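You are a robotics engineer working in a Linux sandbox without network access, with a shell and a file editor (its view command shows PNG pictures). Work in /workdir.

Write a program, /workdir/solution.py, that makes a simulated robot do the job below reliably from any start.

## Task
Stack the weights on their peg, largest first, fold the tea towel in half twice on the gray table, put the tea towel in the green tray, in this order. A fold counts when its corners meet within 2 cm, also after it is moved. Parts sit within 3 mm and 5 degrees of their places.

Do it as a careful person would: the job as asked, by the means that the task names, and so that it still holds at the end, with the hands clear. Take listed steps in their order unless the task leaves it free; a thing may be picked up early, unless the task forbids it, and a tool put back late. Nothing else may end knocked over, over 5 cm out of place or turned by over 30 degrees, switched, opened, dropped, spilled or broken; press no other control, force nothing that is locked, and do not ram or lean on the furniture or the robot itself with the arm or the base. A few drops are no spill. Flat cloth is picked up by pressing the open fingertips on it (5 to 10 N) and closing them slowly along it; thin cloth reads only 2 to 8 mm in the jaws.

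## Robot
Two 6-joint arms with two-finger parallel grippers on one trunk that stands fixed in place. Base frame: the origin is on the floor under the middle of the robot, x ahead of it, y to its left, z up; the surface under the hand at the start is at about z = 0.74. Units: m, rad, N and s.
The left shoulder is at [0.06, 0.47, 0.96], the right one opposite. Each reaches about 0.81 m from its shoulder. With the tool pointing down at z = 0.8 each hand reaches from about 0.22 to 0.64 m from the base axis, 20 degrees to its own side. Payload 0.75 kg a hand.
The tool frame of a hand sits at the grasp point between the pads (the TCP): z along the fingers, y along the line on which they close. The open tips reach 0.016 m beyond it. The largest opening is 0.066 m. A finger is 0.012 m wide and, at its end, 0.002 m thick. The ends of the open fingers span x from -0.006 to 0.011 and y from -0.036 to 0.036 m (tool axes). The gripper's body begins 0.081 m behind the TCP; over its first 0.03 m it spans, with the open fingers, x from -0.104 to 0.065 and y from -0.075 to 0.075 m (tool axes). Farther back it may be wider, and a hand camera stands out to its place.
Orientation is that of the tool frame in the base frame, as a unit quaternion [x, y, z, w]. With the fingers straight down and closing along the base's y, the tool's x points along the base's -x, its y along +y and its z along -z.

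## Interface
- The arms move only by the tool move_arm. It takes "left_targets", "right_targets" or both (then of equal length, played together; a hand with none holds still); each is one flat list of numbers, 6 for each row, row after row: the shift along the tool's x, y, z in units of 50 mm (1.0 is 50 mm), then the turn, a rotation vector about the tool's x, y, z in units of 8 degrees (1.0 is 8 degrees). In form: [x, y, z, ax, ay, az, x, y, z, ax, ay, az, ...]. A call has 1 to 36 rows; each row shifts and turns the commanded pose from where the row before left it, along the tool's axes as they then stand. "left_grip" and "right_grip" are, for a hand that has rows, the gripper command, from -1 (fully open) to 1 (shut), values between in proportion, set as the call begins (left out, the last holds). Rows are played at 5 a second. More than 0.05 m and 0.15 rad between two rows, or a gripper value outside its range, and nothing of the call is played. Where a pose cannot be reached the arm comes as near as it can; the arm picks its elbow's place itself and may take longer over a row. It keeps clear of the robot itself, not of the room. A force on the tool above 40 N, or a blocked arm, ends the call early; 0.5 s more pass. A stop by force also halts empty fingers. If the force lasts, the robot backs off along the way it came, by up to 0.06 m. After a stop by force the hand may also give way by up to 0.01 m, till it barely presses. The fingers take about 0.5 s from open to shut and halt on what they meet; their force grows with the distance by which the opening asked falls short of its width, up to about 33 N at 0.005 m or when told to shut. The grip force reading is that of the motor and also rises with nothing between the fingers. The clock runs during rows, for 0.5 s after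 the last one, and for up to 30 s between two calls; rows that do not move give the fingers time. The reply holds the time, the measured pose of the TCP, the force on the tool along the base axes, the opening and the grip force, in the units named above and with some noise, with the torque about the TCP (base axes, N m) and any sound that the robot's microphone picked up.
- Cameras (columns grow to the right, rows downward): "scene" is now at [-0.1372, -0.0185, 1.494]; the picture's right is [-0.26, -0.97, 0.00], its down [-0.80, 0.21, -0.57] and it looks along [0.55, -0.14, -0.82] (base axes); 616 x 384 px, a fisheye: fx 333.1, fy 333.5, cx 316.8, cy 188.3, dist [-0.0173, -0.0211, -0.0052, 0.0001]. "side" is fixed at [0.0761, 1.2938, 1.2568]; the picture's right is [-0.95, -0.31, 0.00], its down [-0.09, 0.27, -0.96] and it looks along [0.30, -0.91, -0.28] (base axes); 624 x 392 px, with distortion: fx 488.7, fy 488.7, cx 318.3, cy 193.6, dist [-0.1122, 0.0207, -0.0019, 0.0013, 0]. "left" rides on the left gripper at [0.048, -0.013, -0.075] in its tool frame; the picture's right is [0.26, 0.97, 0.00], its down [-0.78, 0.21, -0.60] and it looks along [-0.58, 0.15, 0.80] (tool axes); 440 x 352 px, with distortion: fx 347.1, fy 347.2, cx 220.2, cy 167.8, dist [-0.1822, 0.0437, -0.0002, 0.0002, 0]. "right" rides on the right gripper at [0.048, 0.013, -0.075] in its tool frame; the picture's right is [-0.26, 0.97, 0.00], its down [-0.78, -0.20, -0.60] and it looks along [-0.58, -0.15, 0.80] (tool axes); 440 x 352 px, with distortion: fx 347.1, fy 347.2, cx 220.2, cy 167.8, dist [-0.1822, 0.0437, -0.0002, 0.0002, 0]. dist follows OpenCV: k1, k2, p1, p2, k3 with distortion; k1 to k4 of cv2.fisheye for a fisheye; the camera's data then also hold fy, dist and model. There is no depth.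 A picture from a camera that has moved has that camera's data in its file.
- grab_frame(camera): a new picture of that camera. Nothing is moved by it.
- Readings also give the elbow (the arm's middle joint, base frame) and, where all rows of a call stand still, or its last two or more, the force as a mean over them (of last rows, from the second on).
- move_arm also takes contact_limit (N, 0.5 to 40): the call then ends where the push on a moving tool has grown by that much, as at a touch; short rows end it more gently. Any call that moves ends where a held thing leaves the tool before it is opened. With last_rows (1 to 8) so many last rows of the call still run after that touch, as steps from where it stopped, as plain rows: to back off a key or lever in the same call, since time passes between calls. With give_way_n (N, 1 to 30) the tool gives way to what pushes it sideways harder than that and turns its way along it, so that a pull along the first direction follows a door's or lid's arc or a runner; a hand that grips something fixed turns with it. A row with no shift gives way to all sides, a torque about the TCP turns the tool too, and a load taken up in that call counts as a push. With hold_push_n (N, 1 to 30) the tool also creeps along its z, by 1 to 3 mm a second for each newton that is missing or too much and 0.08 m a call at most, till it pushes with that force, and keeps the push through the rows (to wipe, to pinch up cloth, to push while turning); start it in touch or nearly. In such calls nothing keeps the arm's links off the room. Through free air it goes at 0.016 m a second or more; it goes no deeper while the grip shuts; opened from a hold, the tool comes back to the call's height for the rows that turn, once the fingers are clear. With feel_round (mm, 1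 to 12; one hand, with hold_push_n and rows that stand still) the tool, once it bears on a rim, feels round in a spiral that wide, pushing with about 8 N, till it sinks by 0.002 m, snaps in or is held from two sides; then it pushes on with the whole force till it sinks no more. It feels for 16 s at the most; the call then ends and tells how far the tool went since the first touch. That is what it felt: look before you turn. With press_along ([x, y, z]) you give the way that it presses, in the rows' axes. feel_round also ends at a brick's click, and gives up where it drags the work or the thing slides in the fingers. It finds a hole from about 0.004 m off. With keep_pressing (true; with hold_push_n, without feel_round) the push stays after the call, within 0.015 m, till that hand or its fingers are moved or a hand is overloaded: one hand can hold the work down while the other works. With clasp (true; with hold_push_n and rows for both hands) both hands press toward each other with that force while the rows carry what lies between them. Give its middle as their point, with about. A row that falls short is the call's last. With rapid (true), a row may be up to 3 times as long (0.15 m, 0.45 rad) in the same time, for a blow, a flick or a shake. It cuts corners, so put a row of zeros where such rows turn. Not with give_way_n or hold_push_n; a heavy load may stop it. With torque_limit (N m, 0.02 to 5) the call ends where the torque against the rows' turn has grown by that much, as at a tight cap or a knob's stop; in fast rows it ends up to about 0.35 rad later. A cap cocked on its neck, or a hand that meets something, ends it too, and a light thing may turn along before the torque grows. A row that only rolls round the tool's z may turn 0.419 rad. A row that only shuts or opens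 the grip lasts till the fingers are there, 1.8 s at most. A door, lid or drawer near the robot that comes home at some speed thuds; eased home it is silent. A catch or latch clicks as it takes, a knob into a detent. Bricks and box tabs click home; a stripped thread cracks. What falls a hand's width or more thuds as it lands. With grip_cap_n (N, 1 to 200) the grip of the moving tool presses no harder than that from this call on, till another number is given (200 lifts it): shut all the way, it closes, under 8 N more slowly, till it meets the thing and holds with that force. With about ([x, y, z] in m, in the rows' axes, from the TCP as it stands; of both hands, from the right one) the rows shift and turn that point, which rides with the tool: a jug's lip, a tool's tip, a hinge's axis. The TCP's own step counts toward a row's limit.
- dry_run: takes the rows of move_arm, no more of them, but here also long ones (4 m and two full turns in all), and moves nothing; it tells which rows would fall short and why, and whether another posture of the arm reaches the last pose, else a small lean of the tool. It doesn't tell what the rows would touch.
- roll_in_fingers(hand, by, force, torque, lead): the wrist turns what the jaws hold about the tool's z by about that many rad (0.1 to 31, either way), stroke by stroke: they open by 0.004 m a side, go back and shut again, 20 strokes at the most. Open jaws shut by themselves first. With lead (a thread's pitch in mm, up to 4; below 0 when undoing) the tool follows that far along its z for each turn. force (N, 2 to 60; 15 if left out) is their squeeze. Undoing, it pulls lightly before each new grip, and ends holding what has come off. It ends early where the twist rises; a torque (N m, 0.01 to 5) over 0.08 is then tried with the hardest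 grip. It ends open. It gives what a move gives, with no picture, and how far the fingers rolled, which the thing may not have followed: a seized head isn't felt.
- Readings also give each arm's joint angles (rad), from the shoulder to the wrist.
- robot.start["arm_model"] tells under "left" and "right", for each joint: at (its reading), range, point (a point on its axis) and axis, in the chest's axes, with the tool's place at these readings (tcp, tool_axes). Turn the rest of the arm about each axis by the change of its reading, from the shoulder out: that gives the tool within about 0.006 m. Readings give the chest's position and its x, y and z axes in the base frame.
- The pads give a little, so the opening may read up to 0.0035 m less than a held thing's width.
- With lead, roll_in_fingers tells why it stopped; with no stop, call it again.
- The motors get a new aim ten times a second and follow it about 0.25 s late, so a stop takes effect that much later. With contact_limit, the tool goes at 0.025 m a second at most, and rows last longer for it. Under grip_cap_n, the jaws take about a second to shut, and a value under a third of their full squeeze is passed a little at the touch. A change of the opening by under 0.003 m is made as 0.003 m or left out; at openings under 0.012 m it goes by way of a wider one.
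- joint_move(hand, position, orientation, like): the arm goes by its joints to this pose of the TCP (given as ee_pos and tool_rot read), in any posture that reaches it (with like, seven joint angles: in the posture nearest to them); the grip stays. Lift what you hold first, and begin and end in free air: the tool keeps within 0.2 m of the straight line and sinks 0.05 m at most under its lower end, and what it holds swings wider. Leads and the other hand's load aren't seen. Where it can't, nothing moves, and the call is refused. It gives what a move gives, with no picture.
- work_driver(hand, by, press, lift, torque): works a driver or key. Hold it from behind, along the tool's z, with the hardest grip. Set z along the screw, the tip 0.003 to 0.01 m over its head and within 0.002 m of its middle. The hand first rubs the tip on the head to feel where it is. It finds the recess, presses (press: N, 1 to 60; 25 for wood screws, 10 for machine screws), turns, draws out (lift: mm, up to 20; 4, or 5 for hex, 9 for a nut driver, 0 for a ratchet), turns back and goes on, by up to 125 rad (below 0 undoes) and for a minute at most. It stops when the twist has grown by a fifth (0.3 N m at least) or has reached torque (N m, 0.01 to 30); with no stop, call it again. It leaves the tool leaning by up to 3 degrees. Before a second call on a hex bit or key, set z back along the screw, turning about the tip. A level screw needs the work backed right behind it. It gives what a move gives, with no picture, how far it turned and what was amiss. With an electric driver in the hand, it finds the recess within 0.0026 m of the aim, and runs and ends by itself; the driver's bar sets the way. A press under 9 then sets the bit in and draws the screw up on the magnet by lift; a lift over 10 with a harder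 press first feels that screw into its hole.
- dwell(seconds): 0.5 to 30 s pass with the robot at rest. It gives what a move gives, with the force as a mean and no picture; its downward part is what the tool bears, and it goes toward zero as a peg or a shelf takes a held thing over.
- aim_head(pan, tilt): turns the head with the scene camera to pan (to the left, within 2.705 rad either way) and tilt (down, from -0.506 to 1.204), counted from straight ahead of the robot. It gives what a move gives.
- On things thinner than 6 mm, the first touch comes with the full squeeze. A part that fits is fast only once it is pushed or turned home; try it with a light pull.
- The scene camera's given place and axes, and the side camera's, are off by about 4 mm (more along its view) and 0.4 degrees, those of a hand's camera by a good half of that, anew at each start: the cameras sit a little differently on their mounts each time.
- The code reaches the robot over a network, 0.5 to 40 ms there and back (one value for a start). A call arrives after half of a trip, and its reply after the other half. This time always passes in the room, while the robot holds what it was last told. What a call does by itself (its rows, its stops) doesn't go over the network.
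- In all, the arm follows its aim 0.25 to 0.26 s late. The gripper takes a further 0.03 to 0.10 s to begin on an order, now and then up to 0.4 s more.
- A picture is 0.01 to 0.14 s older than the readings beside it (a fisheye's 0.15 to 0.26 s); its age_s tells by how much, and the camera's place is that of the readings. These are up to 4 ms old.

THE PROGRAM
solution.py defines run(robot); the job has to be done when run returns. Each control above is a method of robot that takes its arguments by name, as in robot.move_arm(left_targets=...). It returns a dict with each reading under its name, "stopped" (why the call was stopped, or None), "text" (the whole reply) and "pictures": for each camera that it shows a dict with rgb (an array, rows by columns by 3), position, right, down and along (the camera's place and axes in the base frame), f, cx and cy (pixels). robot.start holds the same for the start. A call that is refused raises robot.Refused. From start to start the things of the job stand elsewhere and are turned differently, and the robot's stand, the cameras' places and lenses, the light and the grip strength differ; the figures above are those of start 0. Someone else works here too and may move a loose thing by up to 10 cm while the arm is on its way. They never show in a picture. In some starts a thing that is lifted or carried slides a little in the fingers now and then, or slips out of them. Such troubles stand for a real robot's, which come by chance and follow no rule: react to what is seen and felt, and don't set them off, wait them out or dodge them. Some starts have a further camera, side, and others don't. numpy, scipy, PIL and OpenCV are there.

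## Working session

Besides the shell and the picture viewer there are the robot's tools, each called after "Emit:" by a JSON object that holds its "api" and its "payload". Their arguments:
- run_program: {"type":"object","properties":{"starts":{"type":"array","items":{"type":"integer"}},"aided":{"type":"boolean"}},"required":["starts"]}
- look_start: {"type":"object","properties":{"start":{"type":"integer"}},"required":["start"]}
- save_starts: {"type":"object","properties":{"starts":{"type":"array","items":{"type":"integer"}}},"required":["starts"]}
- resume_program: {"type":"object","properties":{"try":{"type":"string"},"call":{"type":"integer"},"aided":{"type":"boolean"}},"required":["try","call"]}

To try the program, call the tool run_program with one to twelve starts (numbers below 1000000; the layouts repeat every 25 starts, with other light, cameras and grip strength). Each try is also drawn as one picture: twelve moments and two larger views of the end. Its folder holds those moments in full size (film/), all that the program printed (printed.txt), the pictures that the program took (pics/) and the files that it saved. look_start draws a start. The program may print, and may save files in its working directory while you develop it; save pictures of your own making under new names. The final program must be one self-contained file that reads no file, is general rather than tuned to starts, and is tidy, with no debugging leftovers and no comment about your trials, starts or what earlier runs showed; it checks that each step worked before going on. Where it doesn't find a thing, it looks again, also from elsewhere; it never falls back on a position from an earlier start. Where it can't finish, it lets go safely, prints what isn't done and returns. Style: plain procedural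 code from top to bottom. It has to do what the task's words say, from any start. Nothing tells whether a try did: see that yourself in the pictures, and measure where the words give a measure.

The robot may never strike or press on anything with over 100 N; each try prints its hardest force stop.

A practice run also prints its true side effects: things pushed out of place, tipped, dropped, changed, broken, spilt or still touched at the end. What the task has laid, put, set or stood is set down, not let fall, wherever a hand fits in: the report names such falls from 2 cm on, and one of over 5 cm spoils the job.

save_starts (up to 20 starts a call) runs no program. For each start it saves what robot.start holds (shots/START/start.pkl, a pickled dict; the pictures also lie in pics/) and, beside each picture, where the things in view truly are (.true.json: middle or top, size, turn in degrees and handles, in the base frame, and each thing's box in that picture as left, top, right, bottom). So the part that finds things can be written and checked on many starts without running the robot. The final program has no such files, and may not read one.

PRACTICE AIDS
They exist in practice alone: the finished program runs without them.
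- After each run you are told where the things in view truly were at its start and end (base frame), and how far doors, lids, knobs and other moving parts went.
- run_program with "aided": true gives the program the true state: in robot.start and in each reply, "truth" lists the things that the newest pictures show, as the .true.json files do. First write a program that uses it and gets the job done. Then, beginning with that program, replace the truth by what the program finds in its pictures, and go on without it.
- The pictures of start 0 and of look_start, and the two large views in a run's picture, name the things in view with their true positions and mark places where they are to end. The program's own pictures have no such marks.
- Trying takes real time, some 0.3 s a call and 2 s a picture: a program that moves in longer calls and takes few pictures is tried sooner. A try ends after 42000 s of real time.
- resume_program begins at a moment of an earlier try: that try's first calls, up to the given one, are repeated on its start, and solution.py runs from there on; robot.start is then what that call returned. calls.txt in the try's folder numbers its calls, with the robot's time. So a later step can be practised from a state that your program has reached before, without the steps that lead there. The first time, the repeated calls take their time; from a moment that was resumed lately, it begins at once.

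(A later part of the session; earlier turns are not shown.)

View /workdir/view/a.png

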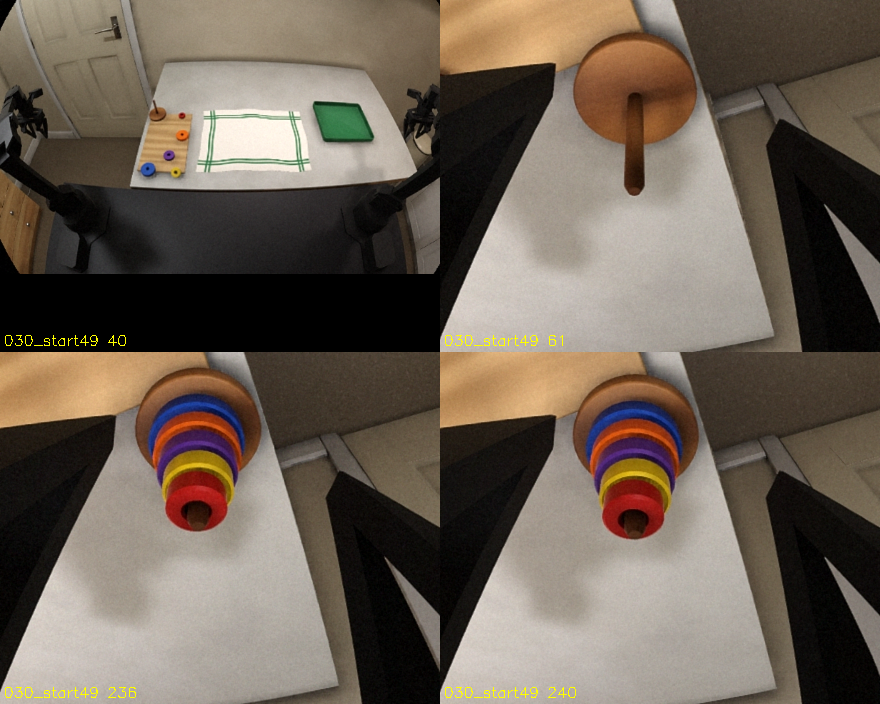

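```bash
cd /workdir; cat src/60_towel.py src/70_main.py
```

```text
# ---------------------------------------------------------------- holding cloth

def holds_cloth(arm):
    return 0.0008 < arm["width"] < 0.012


def press_down(robot, arms, push):
    """Lower the fingertips till each hand pushes with about that force."""
    stiffness = np.array([43, 265, 227, 78, 37, 10.0])
    for attempt in range(5):
        plans = []
        for arm in arms:
            lack = push - (arm["force"][2] if attempt else 2.0)
            if abs(lack) > 2.5:
                aim = inverse(arm, arm["aim"], arm["q"])
                step = forward(arm, arm["q"])[1][:3].T @ (-min(lack, 12) * UP) / stiffness
                plans.append((arm, [forward(arm, aim + part * step)[0] for part in (0.35, 0.7, 1.0)]))
        if not plans:
            break
        demand(play(robot, plans))


def feel_down(robot, arm):
    """Lower the hand in small steps till it touches something."""
    limit = max(arm["force"][2], 2.0) + 6.0
    for _ in range(8):
        demand(play(robot, [(arm, [shifted(arm["aim"], -depth * UP) for depth in (0.002, 0.004)])]))
        if arm["force"][2] > limit:
            break


def close_slowly(robot, arms, widths):
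    """Close the jaws step by step. Returns whether nothing slipped on the way."""
    aims, smooth = [(arm, [arm["aim"]]) for arm in arms], True
    for width in widths:
        if play(robot, aims, [width] * len(arms), grip_cap_n=30):
            play(robot, aims, [width] * len(arms))
            smooth = False
    return smooth


def drag_cloth(robot, arm, point, shift, yaw):
    """Press the open fingertips on the cloth and slide it over the table."""
    pose = leaned_out(arm, on_table(point), attitude(yaw), np.cross(UP, heading(yaw)), 0.02)
    go(robot, arm, shifted(pose, 0.17 * UP), shifted(pose, 0.04 * UP), width=0.05)
    go(robot, arm, shifted(pose, 0.008 * UP), speed=0.06)
    press_down(robot, [arm], 9)
    play(robot, [(arm, [shifted(arm["aim"], part * shift) for part in np.linspace(0.1, 1, 10)])])
    go(robot, arm, shifted(arm["pose"], 0.04 * UP), speed=0.06)
    park(robot, [arm])


def rolled(out, roll, lean=0.0):
    """Tool axes that close along `out`, with the hand tipped over that way by `roll` and the fingers leaning ahead."""
    return turn(roll * np.cross(UP, out)) @ attitude(bearing(np.cross(UP, out)), lean)


# ---------------------------------------------------------------- folding the towel

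def flat_towel_crossings(picture):
    """The crossings of the stripes as [left, right] of [near, far], or None."""
    towel = find_flat_towel(picture)
    if towel is None:
        return None
    along = towel["axes"][0] * np.sign(towel["axes"][0][1])
    across = np.cross(along, UP)
    found = [find_crossing(picture, towel["middle"] + side * (TOWEL_LENGTH / 2 - STRIPE_INSET) * along
                           + far * (TOWEL_WIDTH / 2 - STRIPE_INSET) * across, along, across)
             for side in (1, -1) for far in (-1, 1)]
    hidden = [k for k, place in enumerate(found) if place is None]
    if len(hidden) > 1:
        return None
    for k in hidden:
        found[k] = found[k ^ 1] + found[k ^ 2] - found[k ^ 3]
    return np.reshape(found, (2, 2, 3))


def pinch_middle_line(robot, arms, head, stack):
    """Pinch the flat towel at both ends of its long middle line. Returns the picture taken beforehand."""
    for push, opening in ((13, 0.041), (14, 0.043), (15, 0.044), (16, 0.045), (17, 0.046), (18, 0.047)):
        park(robot, arms)
        picture = scene_picture(robot, head)
        crossings = flat_towel_crossings(picture)
        if crossings is None:
            continue
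        along = unit(crossings[0].mean(0) - crossings[1].mean(0))
        across = np.cross(along, UP)
        rucks = CROSSING_SPAN - (crossings[:, 1] - crossings[:, 0]) @ across
        print('rucks', mm(rucks))  #D
        if rucks.max() > 0.011:
            k = rucks.argmax()
            drag_cloth(robot, arms[k], crossings[k, 0], -(rucks[k] + 0.012) * across, bearing(across))
            continue
        grasps = []
        for arm, ends, side, outward, lean in zip(arms, crossings, (1, -1), (0.007, 0.011), (0.2, 0.5)):
            point = on_table(ends.mean(0) + 0.002 * across + side * outward * along)
            poses = [leaned_out(arm, point, attitude(bearing(-side * along), lean - less), across, 0.02) for less in np.arange(0, 0.55, 0.1)]
            grasps.append((arm, max(poses, key=lambda pose: min(hand_gap(pose, opening, stack), 0.01))))
            print('gaps', mm([hand_gap(pose, opening, stack) for pose in poses]))  #D
        report(robot, arms, 'flat', [carry(pose, FINGERTIPS) for _, pose in grasps])  #D
        demand(travel(robot, [(arm, [shifted(pose, 0.17 * UP), shifted(pose, 0.06 * UP)]) for arm, pose in grasps],
                      widths=[opening] * 2))
        check = scene_picture(robot, head)
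        if all(find_crossing(check, place, along, across, 0.005) is None for place in crossings[:, 0]):
            continue
        demand(travel(robot, [(arm, [shifted(pose, 0.006 * UP)]) for arm, pose in grasps], speed=0.08))
        press_down(robot, arms, push)
        smooth = close_slowly(robot, arms, [*np.linspace(opening, 0.014, 4)[1:], 0.0])
        report(robot, arms, 'pinch')  #D
        if smooth and all(holds_cloth(arm) for arm in arms):
            return picture
        set_jaws(robot, arms, opening)
    raise Trouble("could not pinch the flat towel")


def fold_lengthwise(robot, arms, corner):
    """Lift the towel by its middle line and lay it down doubled, with its open right corners at the given place."""
    left, right = (fingertips(arm) for arm in arms)
    square = turn(np.cross(unit(left - right), LEFT)[2] * UP)
    starts = [corner - 0.04 * AHEAD + (0.032 + span) * LEFT for span in (np.linalg.norm(left - right), 0.0)]
    holds = [(arm, on_table(fingertips(arm)), start, square @ arm["pose"][:3, :3]) for arm, start in zip(arms, starts)]
    demand(travel(robot, [(arm, [leaned_out(arm, here + lift, axes, AHEAD) for lift in ([0, 0, 0.12], [-0.02, 0, 0.2])])
                          for arm, here, _, axes in holds], speed=0.1))
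    demand(travel(robot, [(arm, [leaned_out(arm, start + [0.01, 0, 0.2], axes)]) for arm, _, start, axes in holds],
                  speed=0.12, rest=2))
    slope = [[0.015, 0, 0.16], [0.045, 0, 0.135], [0.16, 0, 0.027], [0.178, 0, 0.013]]
    demand(travel(robot, [(arm, [leaned_out(arm, start + step, axes, AHEAD) for step in slope])
                          for arm, _, start, axes in holds], speed=0.1))
    report(robot, arms, 'fold1')  #D


def take_right_end(robot, arms, corner):
    """Stand the strip's right end on edge; the left hand holds it up while the right slides down to clamp both layers."""
    left, right = arms
    hinge = unit(corner - on_table(fingertips(left)))
    upward, inward, _ = turn(hinge * 1.5).T
    normal = np.cross(inward, upward)
    foot = corner + 0.006 * UP
    lying, standing = right["pose"], frame(foot, pointing(0.81 * inward - 0.58 * upward, -normal))
    go(robot, right, *[tips_at(foot + turn(hinge * 1.5 * part) @ [0.142, 0.032, 0], between(lying, standing, part)[:3, :3])
                       for part in (0.25, 0.5, 0.75, 1.0)], speed=0.1)
    set_jaws(robot, [left], OPENING, rows=1)
    clamp = tips_at(foot + 0.06 * inward + 0.13 * upward, pointing(-0.64 * inward - 0.76 * upward, normal))
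    back = -clamp[:3, 2]
    go(robot, left, shifted(left["pose"], 0.12 * UP), shifted(clamp, 0.07 * back + 0.03 * UP), shifted(clamp, 0.05 * back), speed=0.15)
    go(robot, left, shifted(clamp, -0.003 * inward), speed=0.08)
    close_slowly(robot, [left], [0.02, 0.0])
    if not holds_cloth(left):
        raise Trouble("the left hand missed the towel's crease")
    level = frame(foot, pointing(np.cos(END_LEAN) * inward + np.sin(END_LEAN) * upward, -normal))

    def astride(depth, height, part=1.0):
        return tips_at(foot + depth * inward + height * upward + 0.004 * normal, between(standing, level, part)[:3, :3])

    for least in (0.0019, 0.0019, 0.0017, 0.0008):
        set_jaws(robot, [right], 0.055, rows=1)
        report(robot, arms, 'r-open')  #D
        go(robot, right, astride(0.032, 0.102), speed=0.07)
        set_jaws(robot, [right], 0.018, rows=1)
        report(robot, arms, 'r-mid')  #D
        go(robot, right, astride(END_DEPTH, END_HOLD), speed=0.05)
        report(robot, arms, 'r-in')  #D
        close_slowly(robot, [right], [0.0, 0.0])
        report(robot, arms, 'r-shut')  #D
        if holds_cloth(right) and right["width"] > least:
            break
        set_jaws(robot, [right], OPENING, rows=1)
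        go(robot, right, astride(-0.03, END_HOLD), astride(-0.03, 0.16, 0.5), astride(0.032, 0.16, 0.5), speed=0.1)
    else:
        raise Trouble("the right hand missed the towel's end")
    set_jaws(robot, [left], OPENING, rows=1)
    go(robot, left, shifted(left["pose"], 0.05 * back + 0.03 * UP), frame([corner[0] + 0.08, 0.2, TABLE_Z + 0.16], attitude(-np.pi / 2, 0.4)))


def fold_across(robot, arms, head, target):
    """Draw the strip by its right end till the left corners lie at the target, then lay that end onto them."""
    (left, right), out = arms, -LEFT

    def hold(point, roll=0.0):
        return leaned_out(right, point, rolled(out, roll, END_LEAN))

    def crossing_near(point, height, radius):
        place = find_crossing(scene_picture(robot, head), on_table(point, height), out, np.cross(UP, out), radius)
        if place is None:
            place = find_crossing(hand_picture(robot, left), on_table(point, height), out, np.cross(UP, out), radius)
        return place

    def lay(*steps, speed=0.1):
        go(robot, right, *[hold(on_table(lower + offset + way * out, height)) for way, height in steps], speed=speed)

    top = on_table(target + END_HOLD * AHEAD + 0.28 * out, 0.24)
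    go(robot, right, hold(on_table(fingertips(right) + 0.04 * LEFT + 0.05 * AHEAD, 0.14), 0.9), hold(top, 0.2), speed=0.1)
    for _ in range(4):
        lower = crossing_near(target + 0.04 * AHEAD + 0.02 * out, 0.003, 0.07)
        if lower is None or not holds_cloth(right):
            raise Trouble("lost the towel while drawing it into place")
        lack = (target + 0.034 * out - lower) @ out
        report(robot, arms, 'up')  #D
        if lack < 0.006:
            break
        top = top + lack * out
        go(robot, right, hold(top, 0.2), speed=0.1)
    print('old out', mm(unit(on_table(top) - on_table(lower + (END_HOLD - STRIPE_INSET) * AHEAD))))  #D
    out = stripe_way(scene_picture(robot, head), lower, out)
    across = np.cross(UP, out)
    offset = 0.031 * across - 0.007 * out
    lay((0.2, 0.205), (0.14, 0.15))
    usual = fingertips(right) - 0.025 * across - 0.023 * UP
    held = find_crossing(hand_picture(robot, left), usual, UP, across, 0.02)
    print('out', mm(out), 'held', held is not None and mm(held - usual))  #D
    if held is not None:
        offset += ((usual - held) @ across) * across - (usual - held)[2] * out
    lay((0.19, 0.195), (0.13, 0.15), (0.07, 0.09))
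    hand_picture(robot, arms[0])  #D
    report(robot, arms, 'half')  #D
    moved = crossing_near(lower, 0.003, 0.02)
    lower = lower if moved is None else moved
    lay((0.017, 0.035), (0.0, 0.012), speed=0.06)
    settle(robot, [(right, hold(on_table(lower + offset, 0.012)))], within=0.002, tries=2)
    hand_picture(robot, arms[0])  #D
    report(robot, arms, 'down', [fingertips(right) - lower - offset])  #D
    set_jaws(robot, [right], OPENING, rows=1)
    lay((0.0, 0.07), (0.1, 0.15))
    report(robot, arms, 'fold2')  #D
    upper = crossing_near(lower, 0.007, 0.035)
    if upper is None or np.linalg.norm((upper - lower)[:2]) > 0.02:
        raise Trouble("the towel's corners do not meet")
    return upper, out


def fold_towel(robot, arms, head, stand):
    """Fold the towel twice, clear of the tray and the stack. Returns where its stripes cross and the way to its last crease."""
    picture = pinch_middle_line(robot, arms, head, stack_points(stand, len(WEIGHTS)))
    tray, edge = find_tray(picture), find_table_edge(picture)
    rim = box_points(tray, TRAY_HALF, TRAY_HEIGHT) if tray else np.zeros((0, 3))
    for near in np.arange(0.31, 0.235, -0.01):
        bound = rim[rim[:, 0] < near + 0.18, 1].max(initial=-1.0)
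        if bound < -0.34 or near < edge + 0.025:
            break
    end = max(-0.21, bound + 0.01, -0.17 - max(0.0, near - 0.26))
    if stand[0, 3] < near + 0.26:
        end = min(end, stand[1, 3] - 0.07 - TOWEL_LENGTH)
    corner = on_table([max(near, 0.265), end])
    wrist = near + END_HOLD - arms[1]["wrist"] * np.sin(END_LEAN) - arms[1]["shoulder"][0]
    limit = arms[1]["shoulder"][1] + np.sqrt((REACH - 0.008) ** 2 - wrist ** 2) + END_DEPTH
    print('plan', edge, near, bound, end, limit)  #D
    fold_lengthwise(robot, arms, corner)
    take_right_end(robot, arms, corner)
    return fold_across(robot, arms, head, on_table([near, np.clip(bound + 0.36, limit - 0.03, limit)]))


# ---------------------------------------------------------------- into the tray

def take_crease(robot, arm, crease, out, roll):
    """Slide the lower finger under the crease of the folded towel and close the jaws on all layers."""
    axes = rolled(out, roll)
    side = np.array([0, -np.sign(axes[2, 1]) / 2, 0])

    def lower_tip_at(depth, height, width=OPENING):
        return frame(on_table(crease - depth * out, height) - axes @ (FINGERTIPS + width * side), axes)

    go(robot, arm, lower_tip_at(-0.014, 0.1), width=OPENING)
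    go(robot, arm, lower_tip_at(-0.014, 0.012), speed=0.1)
    feel_down(robot, arm)
    height = carry(arm["pose"], FINGERTIPS + OPENING * side)[2] - TABLE_Z + 0.003
    go(robot, arm, lower_tip_at(-0.014, height), speed=0.05, free=False)
    settle(robot, [(arm, lower_tip_at(-0.014, height))])
    report(robot, [arm], 't-ready', [crease, height * UP])  #D
    for _ in range(3):
        if not try_go(robot, arm, lower_tip_at(0.03 + 0.02 * (VAR == 4), height), speed=0.025, free=False, contact_limit=12):
            break
        height += 0.002
        go(robot, arm, shifted(arm["pose"], 0.004 * UP), speed=0.05, free=False)
    report(robot, [arm], 't-in')  #D
    for width, depth, lift in ((0.04, 0.032, 0.012), (0.018, 0.035, 0.022), (0.0, 0.037, 0.03)):
        for _ in range(2):
            if not try_go(robot, arm, lower_tip_at(depth + 0.02 * (VAR == 4), height + lift, width), width=width, speed=0.05, rest=0, free=False, grip_cap_n=30):
                break
    set_jaws(robot, [arm], 0.0, rows=1)
    report(robot, [arm], 't-shut')  #D
    return holds_cloth(arm)


def trailing(path, way):
    """The direction that a towel, drawn along this path like a trailer, has at each of its points."""
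    ways = []
    for start, end in zip(path, path[1:]):
        for _ in range(20):
            way = unit(0.14 * way + (end - start) / 20)
        ways.append(way)
    return ways


def path_into(tray, here, way):
    """Waypoints and directions by which the towel is drawn over the tray's short side and ends up along the tray."""
    middle, axis = tray["middle"], tray["axis"]
    across, choices = np.cross(UP, axis), []
    for before in (0.135, 0.1, 0.07):
        for swerve in np.arange(-0.06, 0.061, 0.01):
            path = [here, middle - before * axis + swerve * across, middle + 0.02 * axis + 0.6 * swerve * across, middle + 0.085 * axis]
            ways = trailing(path, way)
            path[-1] = path[-1] + 0.1 * (ways[-1] @ across) * across
            cost = max(0.15, abs(ways[-1] @ across)) + abs(swerve) - 0.5 * before + max(0.0, 0.35 - unit(path[1] - here) @ way)
            choices.append((cost, path[1:], ways))
    return min(choices, key=lambda choice: choice[0])[1:]


def grasp_folded(robot, arms, head, crossing, out):
    """Take the folded towel by its last crease, having drawn it away from the tray if the hand has no room. Returns the tray."""
    for attempt in range(6):
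        park(robot, arms)
        picture = scene_picture(robot, head)
        tray, found = find_tray(picture), find_crossing(picture, crossing, out, np.cross(UP, out), 0.12)
        if tray is None or found is None:
            continue
        crossing, out = found, stripe_way(picture, found, out)
        across = np.cross(UP, out)
        crease = on_table(crossing + 0.036 * across + 0.178 * out)
        rim = box_points(tray, TRAY_HALF, TRAY_HEIGHT) - crease
        room = (rim @ out)[np.abs(rim @ across) < 0.045].min(initial=1.0)
        print('room', room, mm(out))  #D
        if room < 0.12 and attempt < 3:
            drag_cloth(robot, arms[0], crossing + 0.025 * across, (room - 0.165) * out, bearing(out))
            report(robot, arms, 'nudged')  #D
        elif take_crease(robot, arms[1], crease, out, np.interp(room, [0.075, 0.15], [0.65, 1.0])):
            return tray
    raise Trouble("could not grasp the folded towel")


def put_in_tray(robot, arms, head, crossing, out):
    right, tray = arms[1], grasp_folded(robot, arms, head, crossing, out)

    def hold(point, height, way, roll):
        while roll > 0.1 and overreach(right, tips_at(on_table(point, height), rolled(way, roll))) > -0.01:
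            roll -= 0.05
        return leaned_out(right, on_table(point, height), rolled(way, roll))

    here, out = on_table(fingertips(right)), -heading(bearing(right["pose"][:3, 2]))
    (gate, inside, end), ways = path_into(tray, here, out)
    way, speed = ways[2], 0.25 if VAR == 3 else 0.08
    go(robot, right, hold(here + 0.03 * unit(gate - here), 0.06, out, 0.7), hold(gate, 0.1 if VAR == 2 else 0.065, ways[0], 0.7), speed=speed)
    report(robot, [right], 't-gate', [gate, inside, end, *ways])  #D
    go(robot, right, hold(inside, 0.135 if VAR == 2 else 0.07, ways[1], 0.7), speed=speed)
    report(robot, [right], 't-over')  #D
    go(robot, right, hold(end - 0.003 * way, 0.06, way, 0.6), speed=speed)
    report(robot, [right], 't-end')  #D
    if VAR == 1:
        go(robot, right, hold(end - 0.11 * way, 0.15, way, 0.2), speed=0.08)
        report(robot, [right], 't-high')  #D
        go(robot, right, hold(end - 0.02 * way, 0.06, way, 0.4), speed=0.08)
    go(robot, right, hold(end, 0.03, way, 0.3), hold(end, 0.017, way, 0.2), speed=0.08)
    report(robot, [right], 't-down')  #D
    set_jaws(robot, [right], 0.03, rows=1)
    go(robot, right, hold(end + 0.005 * way, 0.035, way, 0.2), hold(end + 0.01 * way, 0.1, way, 0.2), speed=0.08)
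    go(robot, right, drawn_in(right, frame(on_table(tray['middle'] + .05 * LEFT, 0.22), attitude(bearing(tray['middle'] - right['shoulder']), -0.3))), width=OPENING)  #D
    hand_picture(robot, right)  #D
    park(robot, arms)
    report(robot, [right], 'tray')  #D
# ---------------------------------------------------------------- the job

def let_go(robot, arms):
    """Set down whatever the hands hold and take them away."""
    for arm in arms:
        if arm["squeeze"] > 3 and arm["width"] > 0.0008:
            ease_down(robot, arm, shifted(arm["pose"], on_table(fingertips(arm), 0.01) - fingertips(arm)))
            set_jaws(robot, [arm], min(OPENING, arm["width"] + 0.02))
    park(robot, arms)


def run(robot):
    arms = [make_arm(robot, hand) for hand in ("left", "right")]
    undone = ["stacking the weights", "folding the tea towel", "putting the tea towel in the tray"]
    try:
        head = calibrate(robot, arms)
        note('cal', arms=arms, head=head)  #D
        stand = stack_weights(robot, arms[0], head)
        note('stand', stand=stand)  #D
        undone.pop(0)
        crossing, out = fold_towel(robot, arms, head, stand)
        undone.pop(0)
        put_in_tray(robot, arms, head, crossing, out)
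        print("The weights are stacked and the folded tea towel lies in the tray.")
    except (Trouble, robot.Refused) as trouble:
        print(f"Not done: {', '.join(undone)} ({trouble}).")
        let_go(robot, arms)
```

```bash
cd /workdir; cat src/30_motion.py; cat dev/hooks.py; cat dev/csum.py
```

```text
# ---------------------------------------------------------------- motion

def play(robot, plans, widths=None, **options):
    """Play equally long lists of aims, given as (arm, aims). Returns why the motion was stopped, or None."""
    for first in range(0, len(plans[0][1]), 36):
        call = dict(options)
        for k, (arm, aims) in enumerate(plans):
            rows = []
            for aim in aims[first:first + 36]:
                step = np.linalg.inv(arm["aim"]) @ aim
                shift, twist = step[:3, 3], turn_vector(step[:3, :3])
                part = min(1.0, 0.049 / (np.linalg.norm(shift) + 1e-9), 0.145 / (np.linalg.norm(twist) + 1e-9))
                rows += [*(part * shift / 0.05), *(part * twist / np.radians(8))]
                arm["aim"] = arm["aim"] @ frame(part * shift, turn(part * twist))
            call[arm["hand"] + "_targets"] = [round(float(v), 6) for v in rows]
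            if widths is not None:
                call[arm["hand"] + "_grip"] = float(np.clip(1 - 2 * widths[k] / OPENING, -1, 1))
        reply = robot.move_arm(**call)
        stopped = reply["stopped"]
        for arm, _ in plans:
            take_reading(arm, reply)
            short = any(key.startswith(arm["hand"]) and "out of reach" in key for key in reply)
            if short and np.linalg.norm(arm["aim"][:3, 3] - arm["read"][:3, 3]) > 0.025:
                stopped = stopped or f"the {arm['hand']} hand cannot reach its goal"
            if short or reply["stopped"]:
                arm["aim"], arm["way"] = arm["read"], np.zeros(6)
        if stopped:
            return stopped
    return None


def joint_lag(q, way):
    """How far friction and gravity keep each joint from its aim, for joints that last turned this way."""
    out = np.sin(q[1] + 0.2) + np.sin(q[1] + q[2]) - 1.1
    return np.array([0.0025, 0.015 + 0.006 * out, 0.008, 0.003, 0.003, 0.003]) * way - [0, 0.003 + 0.02 * out, 0, 0, 0, 0]


def lead_aims(arm, poses):
    """Aims that take the true tool along these poses: each joint is led by as much as it lags."""
    q, aims = arm["q"], []
    for pose in poses:
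        goal = inverse(arm, pose, q + joint_errors(q, arm["errors"])) - joint_errors(q, arm["errors"])
        arm["way"] = np.clip(arm["way"] + (goal - q) / 0.002, -1, 1)
        aims.append(forward(arm, np.clip(goal + joint_lag(goal, arm["way"]) + arm["trim"], *arm["range"].T))[0])
        q = goal
    return aims


def learn_trim(arm):
    """After a move through free air, note the part of the lag that joint_lag does not explain."""
    lag = inverse(arm, arm["aim"], arm["q"]) - arm["q"]
    arm["trim"] += 0.7 * (np.clip(lag - joint_lag(arm["q"], arm["way"]), -0.06, 0.06) - arm["trim"])


def travel(robot, routes, speed=0.2, rest=1, widths=None, free=True, **options):
    """Move arms together through equally many waypoints, given as (arm, poses), easing in and out."""
    paths = [[arm["pose"]] + list(poses) for arm, poses in routes]
    legs = [max(max(np.linalg.norm(path[i + 1][:3, 3] - path[i][:3, 3]) / speed,
                    np.linalg.norm(turn_vector(path[i + 1][:3, :3] @ path[i][:3, :3].T)) / min(0.6, 6 * speed))
                for path in paths) for i in range(len(paths[0]) - 1)]
    marks = np.r_[0, np.cumsum(np.maximum(legs, 1e-6))]
    count = int(np.ceil(marks[-1] * 5)) + 1
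    pace = np.minimum(1.0, 0.5 * np.minimum(np.arange(count) + 1, count - np.arange(count)))
    places = np.interp(np.cumsum(pace) / pace.sum() * marks[-1], marks, np.arange(len(marks)))
    plans = []
    for (arm, _), path in zip(routes, paths):
        index = np.minimum(places.astype(int), len(legs) - 1)
        aims = lead_aims(arm, [drawn_in(arm, between(path[i], path[i + 1], at - i), -0.008) for i, at in zip(index, places)])
        plans.append((arm, aims + aims[-1:] * rest))
    stopped = play(robot, plans, widths, **options)
    if free and not stopped:
        for arm, _ in routes:
            learn_trim(arm)
    return stopped


def settle(robot, goals, within=0.001, tries=4):
    """Nudge hands, given as (arm, pose), till their readings show them at the pose."""
    steer = [0, 1, 4]
    for _ in range(tries):
        plans = []
        for arm, pose in goals:
            miss = pose[:3, 3] - arm["pose"][:3, 3]
            if np.linalg.norm(miss * [1, 1, 0.7]) < within:
                continue
            levers = forward(arm, arm["q"])[1][:3, steer]
            step = np.zeros(6)
            step[steer] = np.clip(np.linalg.solve(levers, miss), -0.04, 0.04)
            step[steer] *= np.abs(step[steer]) * np.linalg.norm(levers, axis=0) > 0.5 * within
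            way = np.where(step == 0, arm["way"], np.clip(arm["way"] + 1.5 * np.sign(step), -1, 1))
            step += joint_lag(arm["q"], way) - joint_lag(arm["q"], arm["way"])
            arm["way"] = way
            plans.append((arm, [forward(arm, inverse(arm, arm["aim"], arm["q"]) + step)[0]] * 2))
        if not plans:
            return None
        stopped = play(robot, plans)
        if stopped:
            return stopped
    return None


def try_go(robot, arm, *poses, width=None, **options):
    return travel(robot, [(arm, poses)], widths=None if width is None else [width], **options)


def ease_down(robot, arm, pose):
    """Lower the hand gently to a pose or onto what is in its way. Returns how far above the pose it has stayed."""
    for _ in range(3):
        height = arm["pose"][2, 3]
        if not try_go(robot, arm, pose, speed=0.025, free=False, contact_limit=16) or height - arm["pose"][2, 3] < 0.002:
            break
    return arm["pose"][2, 3] - pose[2, 3]


def demand(stopped):
    if stopped:
        raise Trouble(stopped)


def go(robot, arm, *poses, **options):
    demand(try_go(robot, arm, *poses, **options))


def set_jaws(robot, arms, width, rows=3, **options):
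    return play(robot, [(arm, [arm["aim"]] * rows) for arm in arms], [width] * len(arms), **options)


def hand_picture(robot, arm):
    picture = dict(robot.grab_frame(camera=arm["hand"])["pictures"][arm["hand"]])
    picture["q"] = inverse(arm, reported_pose(picture) @ np.linalg.inv(arm["given_mount"]), arm["q"])
    picture["tool"] = true_pose(arm, picture["q"])
    picture["pose"] = picture["tool"] @ camera_mount(arm, arm["errors"])
    picture["hand"], picture["width"] = arm["hand"], arm["width"]
    return picture


def scene_picture(robot, head):
    picture = dict(robot.grab_frame(camera="scene")["pictures"]["scene"])
    picture["pose"] = reported_pose(picture) @ head
    return picture


def park(robot, arms):
    """Lift the hands and take them out of the head camera's view of the table."""
    routes = []
    for arm in arms:
        lifted = shifted(arm["pose"], max(0.0, TABLE_Z + 0.17 - arm["pose"][2, 3]) * UP)
        routes.append((arm, [lifted, frame([0.27, 1.4 * arm["shoulder"][1], TABLE_Z + 0.27], attitude(0.0))]))
    travel(robot, routes, widths=[OPENING] * len(arms))
# ---- dev hooks
import pickle as _pk, traceback as _tb, time as _time
_LOG=[]
_VARS={1:1,15:2,18:3,19:4,20:1,21:2,2:3,7:4,8:1,9:2,13:3,24:4}
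_OUT=open('out.txt','w'); _print=print
def print(*a): _print('[%d %.0fs]'%(_R.n,_R.t),*a,file=_OUT,flush=True)
def note(tag,**kw):
    import copy
    _LOG.append(('note',tag,copy.deepcopy(kw)))
class _Rob:
    def __init__(s,r): s._r=r; s.start=r.start; s.Refused=r.Refused; s.n=0; s.t=0; s.truth={t['name']:t for t in r.start.get('truth',[])}
    def __getattr__(s,n):
        def f(**kw):
            r=getattr(s._r,n)(**kw); s.n+=1; s.last=r
            s.t=r.get('time_s',s.t)
            s.truth.update({t['name']:t for t in r.get('truth',[])})
            _LOG.append((n,kw,r))
            if r.get('stopped'): print('   [call %d stopped: %s]'%(s.n,r['stopped']))
            for k in r:
                if 'sound' in k or 'heard' in k or 'reach' in k: print('   [call %d %s: %s]'%(s.n,k,r[k]))
            return r
        return f
_run=run
def run(robot):
    global _R,VAR
    _t={t['name']:t for t in robot.start.get('truth',[])}.get('blue pattern weight'); _L={0: [0.38, 0.424], 1: [0.6, 0.478], 2: [0.34, 0.391], 3: [0.366, 0.374], 4: [0.33, 0.34], 5: [0.335, 0.278], 6: [0.395, 0.423], 7: [0.425, 0.473], 8: [0.297, 0.421], 9: [0.456, 0.31], 10: [0.453, 0.34], 11: [0.549, 0.372], 12: [0.345, 0.386], 13: [0.484, 0.282], 14: [0.313, 0.407], 15: [0.32, 0.391], 16: [0.293, 0.385], 17: [0.281, 0.365], 18: [0.306, 0.373], 19: [0.326, 0.388], 20: [0.293, 0.388], 21: [0.299, 0.386], 22: [0.387, 0.432], 23: [0.285, 0.384], 24: [0.301, 0.292]}
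    VAR=_VARS.get(min(_L,key=lambda s:np.abs(np.array(_L[s])-_t['centre'][:2]).sum()) if _t else -1,1+int(robot.start['left_ee_pos'][0]*1e4)%4)
    np.set_printoptions(suppress=True,linewidth=200,precision=4)
    _LOG.append(('start',{},robot.start)); t0=_time.time(); _R=_Rob(robot)
    print('VAR',VAR)
    try: _run(_R)
    except Exception: print(_tb.format_exc()); _print(_tb.format_exc()[-400:])
    _pk.dump(_LOG,open('log.pkl','wb'))
    print('real %.0f s, cpu %.0f s'%(_time.time()-t0,_time.process_time()))

def mm(v): return str(np.round(np.asarray(v)*1000).astype(int).tolist()).replace(' ','')
def report(robot,arms,tag,extra=None):
    if 'tea towel' not in robot.truth: print('**',tag,[round(a['width']*1000,1) for a in arms],'' if extra is None else mm(extra)); return
    robot.grab_frame(camera='right'); robot.grab_frame(camera='scene')
    T=robot.truth['tea towel']; C=np.array(T['own_corners'])
    print('**',tag,'pairs',mm([C[0]-C[3],C[1]-C[2]]),'e',mm((C[0]+C[3]-C[1]-C[2])/2),'spread',mm(np.linalg.norm(C[:,None]-C,axis=2).max()),'at',mm((C[0]+C[3])[:2]/2),T['top_z'],T['lies_open'],[round(a['width']*1000,1) for a in arms],'' if extra is None else mm(extra))

def wreport(robot,arm,tag,kind,pose,stand=None):
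    f=lambda v:str((np.asarray(v)*1000).round(1).tolist()).replace(' ','')
    note('w',what=tag,kind=kind,pose=pose,stand=stand,hand=arm['pose'])
    s=['##',tag,kind,'w%.1f'%(arm['width']*1000),'F',str(arm['force'].round().astype(int).tolist()).replace(' ','')]
    if tag in('held','over','at'): h=np.linalg.inv(arm['pose'])@pose; s+=['inhand',f(h[:3,3]),np.degrees(h[:2,2]).round(1)]
    if stand is not None: s+=['est',f((np.linalg.inv(stand)@pose)[:3,3])]
    if 'peg stand' in robot.truth:
        if tag in('over','in','seat','hover','set'): robot.grab_frame(camera='scene' if tag=='over' else 'left')
        t=robot.truth.get('peg stand' if kind=='stand' else kind+' pattern weight')
        if t:
            s+=['err',f(carry(pose,[0,0,.046*(kind=='stand')])-t['centre']),'tilt %.0f/%d'%(np.degrees(np.arccos(pose[2,2])),t['tilt'])]
            if stand is not None: S=robot.truth['peg stand']; s+=['true',mm(np.array(t['centre'])-S['centre']+[0,0,.046]),S['tilt']]
    print(*s)
# csum.py RUN [tags]: corner offsets in the packet's own frame (x across, y toward the tail) at the report tags
import sys,glob,re
from rep import *
def q(v): return ','.join(str(int(round(x*1000))) for x in v)
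tags=(sys.argv[2] if len(sys.argv)>2 else 'fold2,t-shut,t-gate,t-over,t-down,tray').split(',')
for d in sorted(glob.glob(f'/workdir/runs/{sys.argv[1]}_start*')):
    L=[x for x in pickle.load(open(d+'/log.pkl','rb'))[1:] if x[0]!='note']; out=[]
    for l in open(d+'/out.txt'):
        m=re.match(r'\[(\d+) \S+ \*\* (\S+)',l)
        if m and m[2] in tags:
            T=[t for n,k,r in L[:int(m[1])] for t in r.get('truth',[]) if t['name']=='tea towel'][-1]; C=np.array(T['own_corners'])
            y=unit((C.mean(0)-T['centre'])*[1,1,0]); y=turn(-.62*UP)@y; x=np.cross(y,UP); C2=C@np.c_[x,y]
            out.append(f"{m[2]} e{q((C2[0]+C2[3]-C2[1]-C2[2])/2)}"+(f" p {q(C2[0]-C2[3])} {q(C2[1]-C2[2])} s{q([np.linalg.norm(C[:,None]-C,axis=2).max()])} yaw{np.degrees(bearing(x)):.0f}" if m[2] in(tags[0],tags[-1]) else ''))
    print(d.split('start')[1],' | '.join(out))
```

```bash
cd /workdir; for s in 26 40; do echo == $s; grep -E '\*\*|stopped|room|out |plan|rucks' runs/030_start$s/out.txt | cut -c1-200; done; echo; grep -c 'r-shut' runs/030_start*/out.txt | tr '\n' ' '; grep -h 'r-shut' runs/030_start*/out.txt | sed 's/.*\] \(\[[0-9., ]*\]\) *$/\1/' | awk '{print $(NF-1),$NF}' | tr '\n' ' '
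```

```text
== 26
[252 330s] rucks [0,1]
[254 330s] ** flat pairs [[-316,9,0],[-315,10,-1]] e [-3,444,-1] spread 553 at [467,272] 0.743 1.0 [65.9, 65.9] [[473,234,740],[472,-141,740]]
[266 349s] ** pinch pairs [[-276,10,0],[-276,9,-1]] e [-3,442,-1] spread 530 at [465,272] 0.756 0.91 [5.1, 5.3] 
[266 349s] plan 0.2360000000000001 0.25999999999999995 -0.1877187708495024 -0.17 0.0401622445818968
[271 361s] ** fold1 pairs [[-34,16,0],[-3,12,1]] e [18,437,-1] spread 451 at [280,270] 0.767 0.5 [2.1, 2.1] 
[280 374s] ** r-open pairs [[-35,15,0],[-15,11,7]] e [1,434,-8] spread 448 at [282,264] 0.885 0.33 [2.1, 54.9] 
[284 377s] ** r-mid pairs [[-35,15,0],[-15,11,9]] e [1,434,-8] spread 448 at [282,264] 0.884 0.33 [2.1, 17.9] 
[287 379s] ** r-in pairs [[-35,15,0],[-6,13,6]] e [6,435,-8] spread 449 at [282,264] 0.888 0.33 [2.1, 17.9] 
[291 381s] ** r-shut pairs [[-35,15,0],[-5,13,5]] e [7,435,-8] spread 449 at [282,264] 0.888 0.33 [2.1, 2.3] 
[297 390s] ** up pairs [[-36,14,0],[-7,19,1]] e [-26,302,-238] spread 401 at [271,12] 1.006 0.3 [65.9, 2.5] 
[297 390s] old out [19,-1000,0]
[300 392s] out [115,-993,0] held [1,0,-4]
[304 396s] ** half pairs [[-36,13,0],[12,35,-9]] e [0,91,-103] spread 158 at [270,10] 0.854 0.26 [65.9, 2.5] 
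[311 401s] ** down pairs [[-35,13,0],[11,1,-12]] e [0,1,-28] spread 41 at [269,14] 0.786 0.26 [65.9, 2.5] [[2,3,13]]
[315 405s] ** fold2 pairs [[-36,14,0],[10,-1,-2]] e [9,-2,-5] spread 39 at [269,7] 0.788 0.26 [65.9, 65.7] 
[318 409s] room 0.02432432965776092 [40,-999,0]
[326 429s] ** nudged pairs [[-36,13,0],[10,-1,-2]] e [10,-2,-5] spread 38 at [263,142] 0.787 0.26 [65.9, 65.7] 
[328 430s] room 1.0 [-208,-978,0]
[341 446s] ** t-ready pairs [[-36,13,0],[10,-1,-2]] e [10,-2,-5] spread 38 at [263,142] 0.787 0.26 [65.0] [[302,-234,740],[0,0,4]]
[342 448s]    [call 342 stopped: stopped in row 3 (right hand): the force on the tool changed by as much as was asked; the commanded pose now lies on the row's line, as far along as the tool got]
[344 451s]    [call 344 stopped: stopped in row 3 (right hand): the force on the tool changed by as much as was asked; the commanded pose now lies on the row's line, as far along as the tool got]
[346 453s]    [call 346 stopped: stopped in row 3 (right hand): the force on the tool changed by as much as was asked; the commanded pose now lies on the row's line, as far along as the tool got]
[349 454s] ** t-in pairs [[-36,13,0],[10,-1,-2]] e [10,-2,-5] spread 38 at [263,142] 0.787 0.26 [65.7] 
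[355 458s] ** t-shut pairs [[-36,13,0],[10,-1,-2]] e [10,-2,-5] spread 38 at [263,142] 0.787 0.26 [0.0] 
[357 463s] room 0.12992330772376884 [30,-1000,0]
[370 479s] ** t-ready pairs [[-36,13,0],[10,-1,-2]] e [10,-2,-5] spread 38 at [263,142] 0.787 0.26 [65.9] [[340,-119,740],[0,0,4]]
[373 482s] ** t-in pairs [[-36,13,0],[10,-1,-2]] e [10,-2,-5] spread 38 at [263,142] 0.787 0.26 [65.9] 
[379 486s] ** t-shut pairs [[-36,13,0],[10,-1,-2]] e [10,-2,-5] spread 38 at [263,142] 0.787 0.26 [0.0] 
[381 491s] room 0.15044616896996718 [45,-999,0]
[391 505s] ** t-ready pairs [[-36,13,0],[10,-1,-2]] e [10,-2,-5] spread 38 at [263,142] 0.787 0.26 [65.7] [[340,-69,740],[0,0,4]]
[394 508s] ** t-in pairs [[-35,13,0],[10,-2,-2]] e [10,-3,-5] spread 37 at [262,148] 0.787 0.25 [65.7] 
[400 512s] ** t-shut pairs [[-35,13,0],[10,-2,-2]] e [10,-3,-5] spread 37 at [262,148] 0.793 0.25 [3.4] 
[403 516s] ** t-gate pairs [[-39,-1,0],[9,4,-1]] e [9,3,-6] spread 39 at [380,-72] 0.824 0.24 [3.4] [[519,-201,740],[499,-355,740],[499,-420,740],[624,-781,0],[155,-988,0],[27,-1000,0]]
[406 519s] ** t-over pairs [[-9,2,1],[13,4,4]] e [1,12,2] spread 18 at [414,-184] 0.826 0.22 [3.2] 
[409 521s] ** t-end pairs [[-8,3,1],[13,3,-3]] e [3,11,-5] spread 18 at [429,-226] 0.819 0.23 [3.2] 
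[412 524s] ** t-high pairs [[-8,3,1],[13,3,-3]] e [3,8,-5] spread 17 at [429,-226] 0.911 0.12 [3.2] 
[416 529s] ** t-down pairs [[-8,3,1],[12,2,-3]] e [2,8,-5] spread 16 at [429,-226] 0.793 0.24 [3.6] 
[423 538s] ** tray pairs [[-8,3,1],[12,2,-3]] e [2,8,-5] spread 16 at [429,-226] 0.79 0.25 [65.5] 
== 40
[251 344s] rucks [1,1]
[253 344s] ** flat pairs [[-316,9,0],[-315,10,-1]] e [-3,444,-1] spread 553 at [417,222] 0.743 1.0 [66.0, 66.0] [[420,182,740],[419,-191,740]]
[265 363s] ** pinch pairs [[-278,10,0],[-274,8,-1]] e [-4,441,-1] spread 530 at [416,221] 0.757 0.91 [4.3, 4.3] 
[265 363s] plan 0.21800000000000008 0.23999999999999994 -0.24804022945689355 -0.17 0.05197862076686364
[270 374s] ** fold1 pairs [[-3,13,2],[-3,13,1]] e [0,439,13] spread 452 at [268,270] 0.769 0.51 [1.9, 1.9] 
[279 387s] ** r-open pairs [[-3,12,4],[-5,14,1]] e [-2,438,5] spread 451 at [272,265] 0.878 0.35 [1.9, 55.4] 
[283 390s] ** r-mid pairs [[-3,12,4],[-5,14,2]] e [-2,438,7] spread 451 at [272,265] 0.881 0.34 [1.9, 18.5] 
[286 392s] ** r-in pairs [[-3,12,4],[-6,13,2]] e [-3,438,8] spread 451 at [272,265] 0.879 0.34 [1.9, 18.5] 
[290 394s] ** r-shut pairs [[-3,12,4],[-3,14,1]] e [-1,438,8] spread 451 at [272,265] 0.88 0.34 [1.9, 2.2] 
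[296 403s] ** up pairs [[-1,13,0],[-7,15,-2]] e [-17,317,-237] spread 408 at [260,36] 1.008 0.33 [65.8, 2.2] 
[296 403s] old out [-54,-999,0]
[299 406s] out [10,-1000,0] held [-3,0,1]
[303 409s] ** half pairs [[-1,13,0],[14,32,-15]] e [-3,94,-108] spread 164 at [260,36] 0.861 0.28 [65.8, 2.2] 
[309 413s] ** down pairs [[-1,13,0],[7,0,-12]] e [-5,8,-32] spread 41 at [260,36] 0.786 0.25 [65.8, 2.4] [[0,1,11]]
[313 418s] ** fold2 pairs [[-1,13,0],[5,-9,-2]] e [-4,-6,-5] spread 18 at [260,36] 0.77 0.27 [65.8, 66.0] 
[316 422s] room 0.06676648203899316 [-80,-997,0]
[326 443s] ** nudged pairs [[-1,13,0],[6,-9,-1]] e [-4,-6,-5] spread 18 at [264,128] 0.77 0.27 [65.8, 66.0] 
[328 445s] room 0.1601459599261444 [-75,-997,0]
[342 462s] ** t-ready pairs [[-1,13,0],[6,-9,-1]] e [-4,-6,-5] spread 18 at [264,128] 0.77 0.27 [66.0] [[326,-85,740],[0,0,3]]
[345 465s] ** t-in pairs [[-1,12,0],[5,-9,-2]] e [-3,-7,-4] spread 18 at [264,128] 0.783 0.26 [65.8] 
[351 468s] ** t-shut pairs [[-1,13,0],[5,-9,-2]] e [-3,-6,-4] spread 18 at [264,128] 0.769 0.27 [0.0] 
[353 473s] room 0.1608795455307006 [-65,-998,0]
[367 491s] ** t-ready pairs [[-1,13,0],[5,-9,-1]] e [-3,-6,-5] spread 18 at [264,128] 0.769 0.27 [65.8] [[328,-85,740],[0,0,3]]
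[370 494s] ** t-in pairs [[-1,12,0],[6,-9,-1]] e [-4,-6,-5] spread 18 at [262,130] 0.782 0.25 [65.5] 
[376 498s] ** t-shut pairs [[-1,13,0],[6,-9,-1]] e [-4,-6,-5] spread 18 at [262,130] 0.769 0.26 [0.0] 
[378 502s] room 0.1662129344560038 [-30,-1000,0]
[392 520s] ** t-ready pairs [[-1,13,0],[6,-9,-1]] e [-4,-6,-5] spread 18 at [262,130] 0.769 0.26 [65.5] [[333,-81,740],[0,0,3]]
[395 523s] ** t-in pairs [[-1,13,0],[6,-8,-2]] e [-4,-6,-4] spread 18 at [262,136] 0.78 0.26 [65.5] 
[401 526s] ** t-shut pairs [[-2,13,0],[6,-9,-2]] e [-3,-6,-4] spread 18 at [261,136] 0.782 0.26 [1.9] 
[404 531s] ** t-gate pairs [[-6,11,0],[9,4,-2]] e [-1,-2,-5] spread 13 at [347,-138] 0.851 0.22 [1.9] [[465,-272,740],[433,-423,740],[434,-490,740],[420,-907,0],[16,-1000,0],[-67,-998,0]]
[407 534s] ** t-over pairs [[0,15,0],[31,23,3]] e [10,12,-4] spread 40 at [391,-278] 0.883 0.2 [1.9] 
[410 537s] ** t-end pairs [[1,15,0],[31,23,3]] e [9,12,-4] spread 40 at [392,-278] 0.813 0.25 [1.9] 
[413 539s] ** t-down pairs [[1,15,0],[31,22,4]] e [9,12,-3] spread 39 at [392,-278] 0.783 0.25 [1.9] 
[420 547s] ** tray pairs [[1,15,0],[32,20,5]] e [10,11,-3] spread 38 at [392,-278] 0.776 0.27 [66.0] 

runs/030_start26/out.txt:1 runs/030_start27/out.txt:1 runs/030_start32/out.txt:1 runs/030_start33/out.txt:1 runs/030_start34/out.txt:1 runs/030_start38/out.txt:1 runs/030_start40/out.txt:1 runs/030_start43/out.txt:1 runs/030_start44/out.txt:1 runs/030_start45/out.txt:1 runs/030_start46/out.txt:1 runs/030_start49/out.txt:0 [2.1, 2.3] [2.2, 2.6] [2.1, 2.4] [2.2, 2.3] [2.1, 2.3] [2.0, 2.4] [1.9, 2.2] [2.0, 2.2] [2.1, 2.4] [1.9, 2.2] [2.0, 2.5] 
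```

```bash
cd /workdir/dev; cat tags.py; python3 tags.py 030 26,40 'fold2|nudged|t-shut|t-over|tray' scene 4 1
```

```text
import sys,re
from rep import *
# tags.py RUN starts tags(regex) cams cols scale
import os; os.path.exists("/workdir/view/a.png") and os.remove("/workdir/view/a.png")
run,starts,pat,cams,cols,scale=sys.argv[1:7]; ims=[];lb=[]
for s in starts.split(','):
    r=f'{run}_start{s}'; arms,P=pics(load(r))
    for l in open(f'/workdir/runs/{r}/out.txt'):
        m=re.match(r'\[(\d+) \d+s\] \*\* (\S+)',l)
        if m and re.fullmatch(pat,m[2]) and (len(sys.argv)<8 or int(sys.argv[7])<=int(m[1])<=int(sys.argv[8])):
            for cam in cams.split(','):
                Q=[p for p in P if p['hand']==cam and int(m[1])-4<p['call']<=int(m[1])]
                if not Q: continue
                p=Q[-1]; im=bgr(p); T=p['T']['tea towel']; c=np.mean(T['corners'],0); c[2]=(T['top_z']+.76)/2; px=project(p,[c])[0]
                if cam in('side','scene'):
                    k=int(p['f']*.5/np.linalg.norm(c-p['pose'][:3,3])); im=cv2.resize(cv2.getRectSubPix(im,(k,int(k*.8)),(float(px[0]),float(px[1]))),(440,352),interpolation=cv2.INTER_CUBIC)
                im=np.clip(im*(235/np.percentile(im,98)),0,255).astype(np.uint8)
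                ims.append(im); lb.append(f'{s} {m[2]} {cam} {p["call"]}')
print(len(ims)); mont(ims,int(cols),'/workdir/view/a.png',float(scale),lb)
14
```

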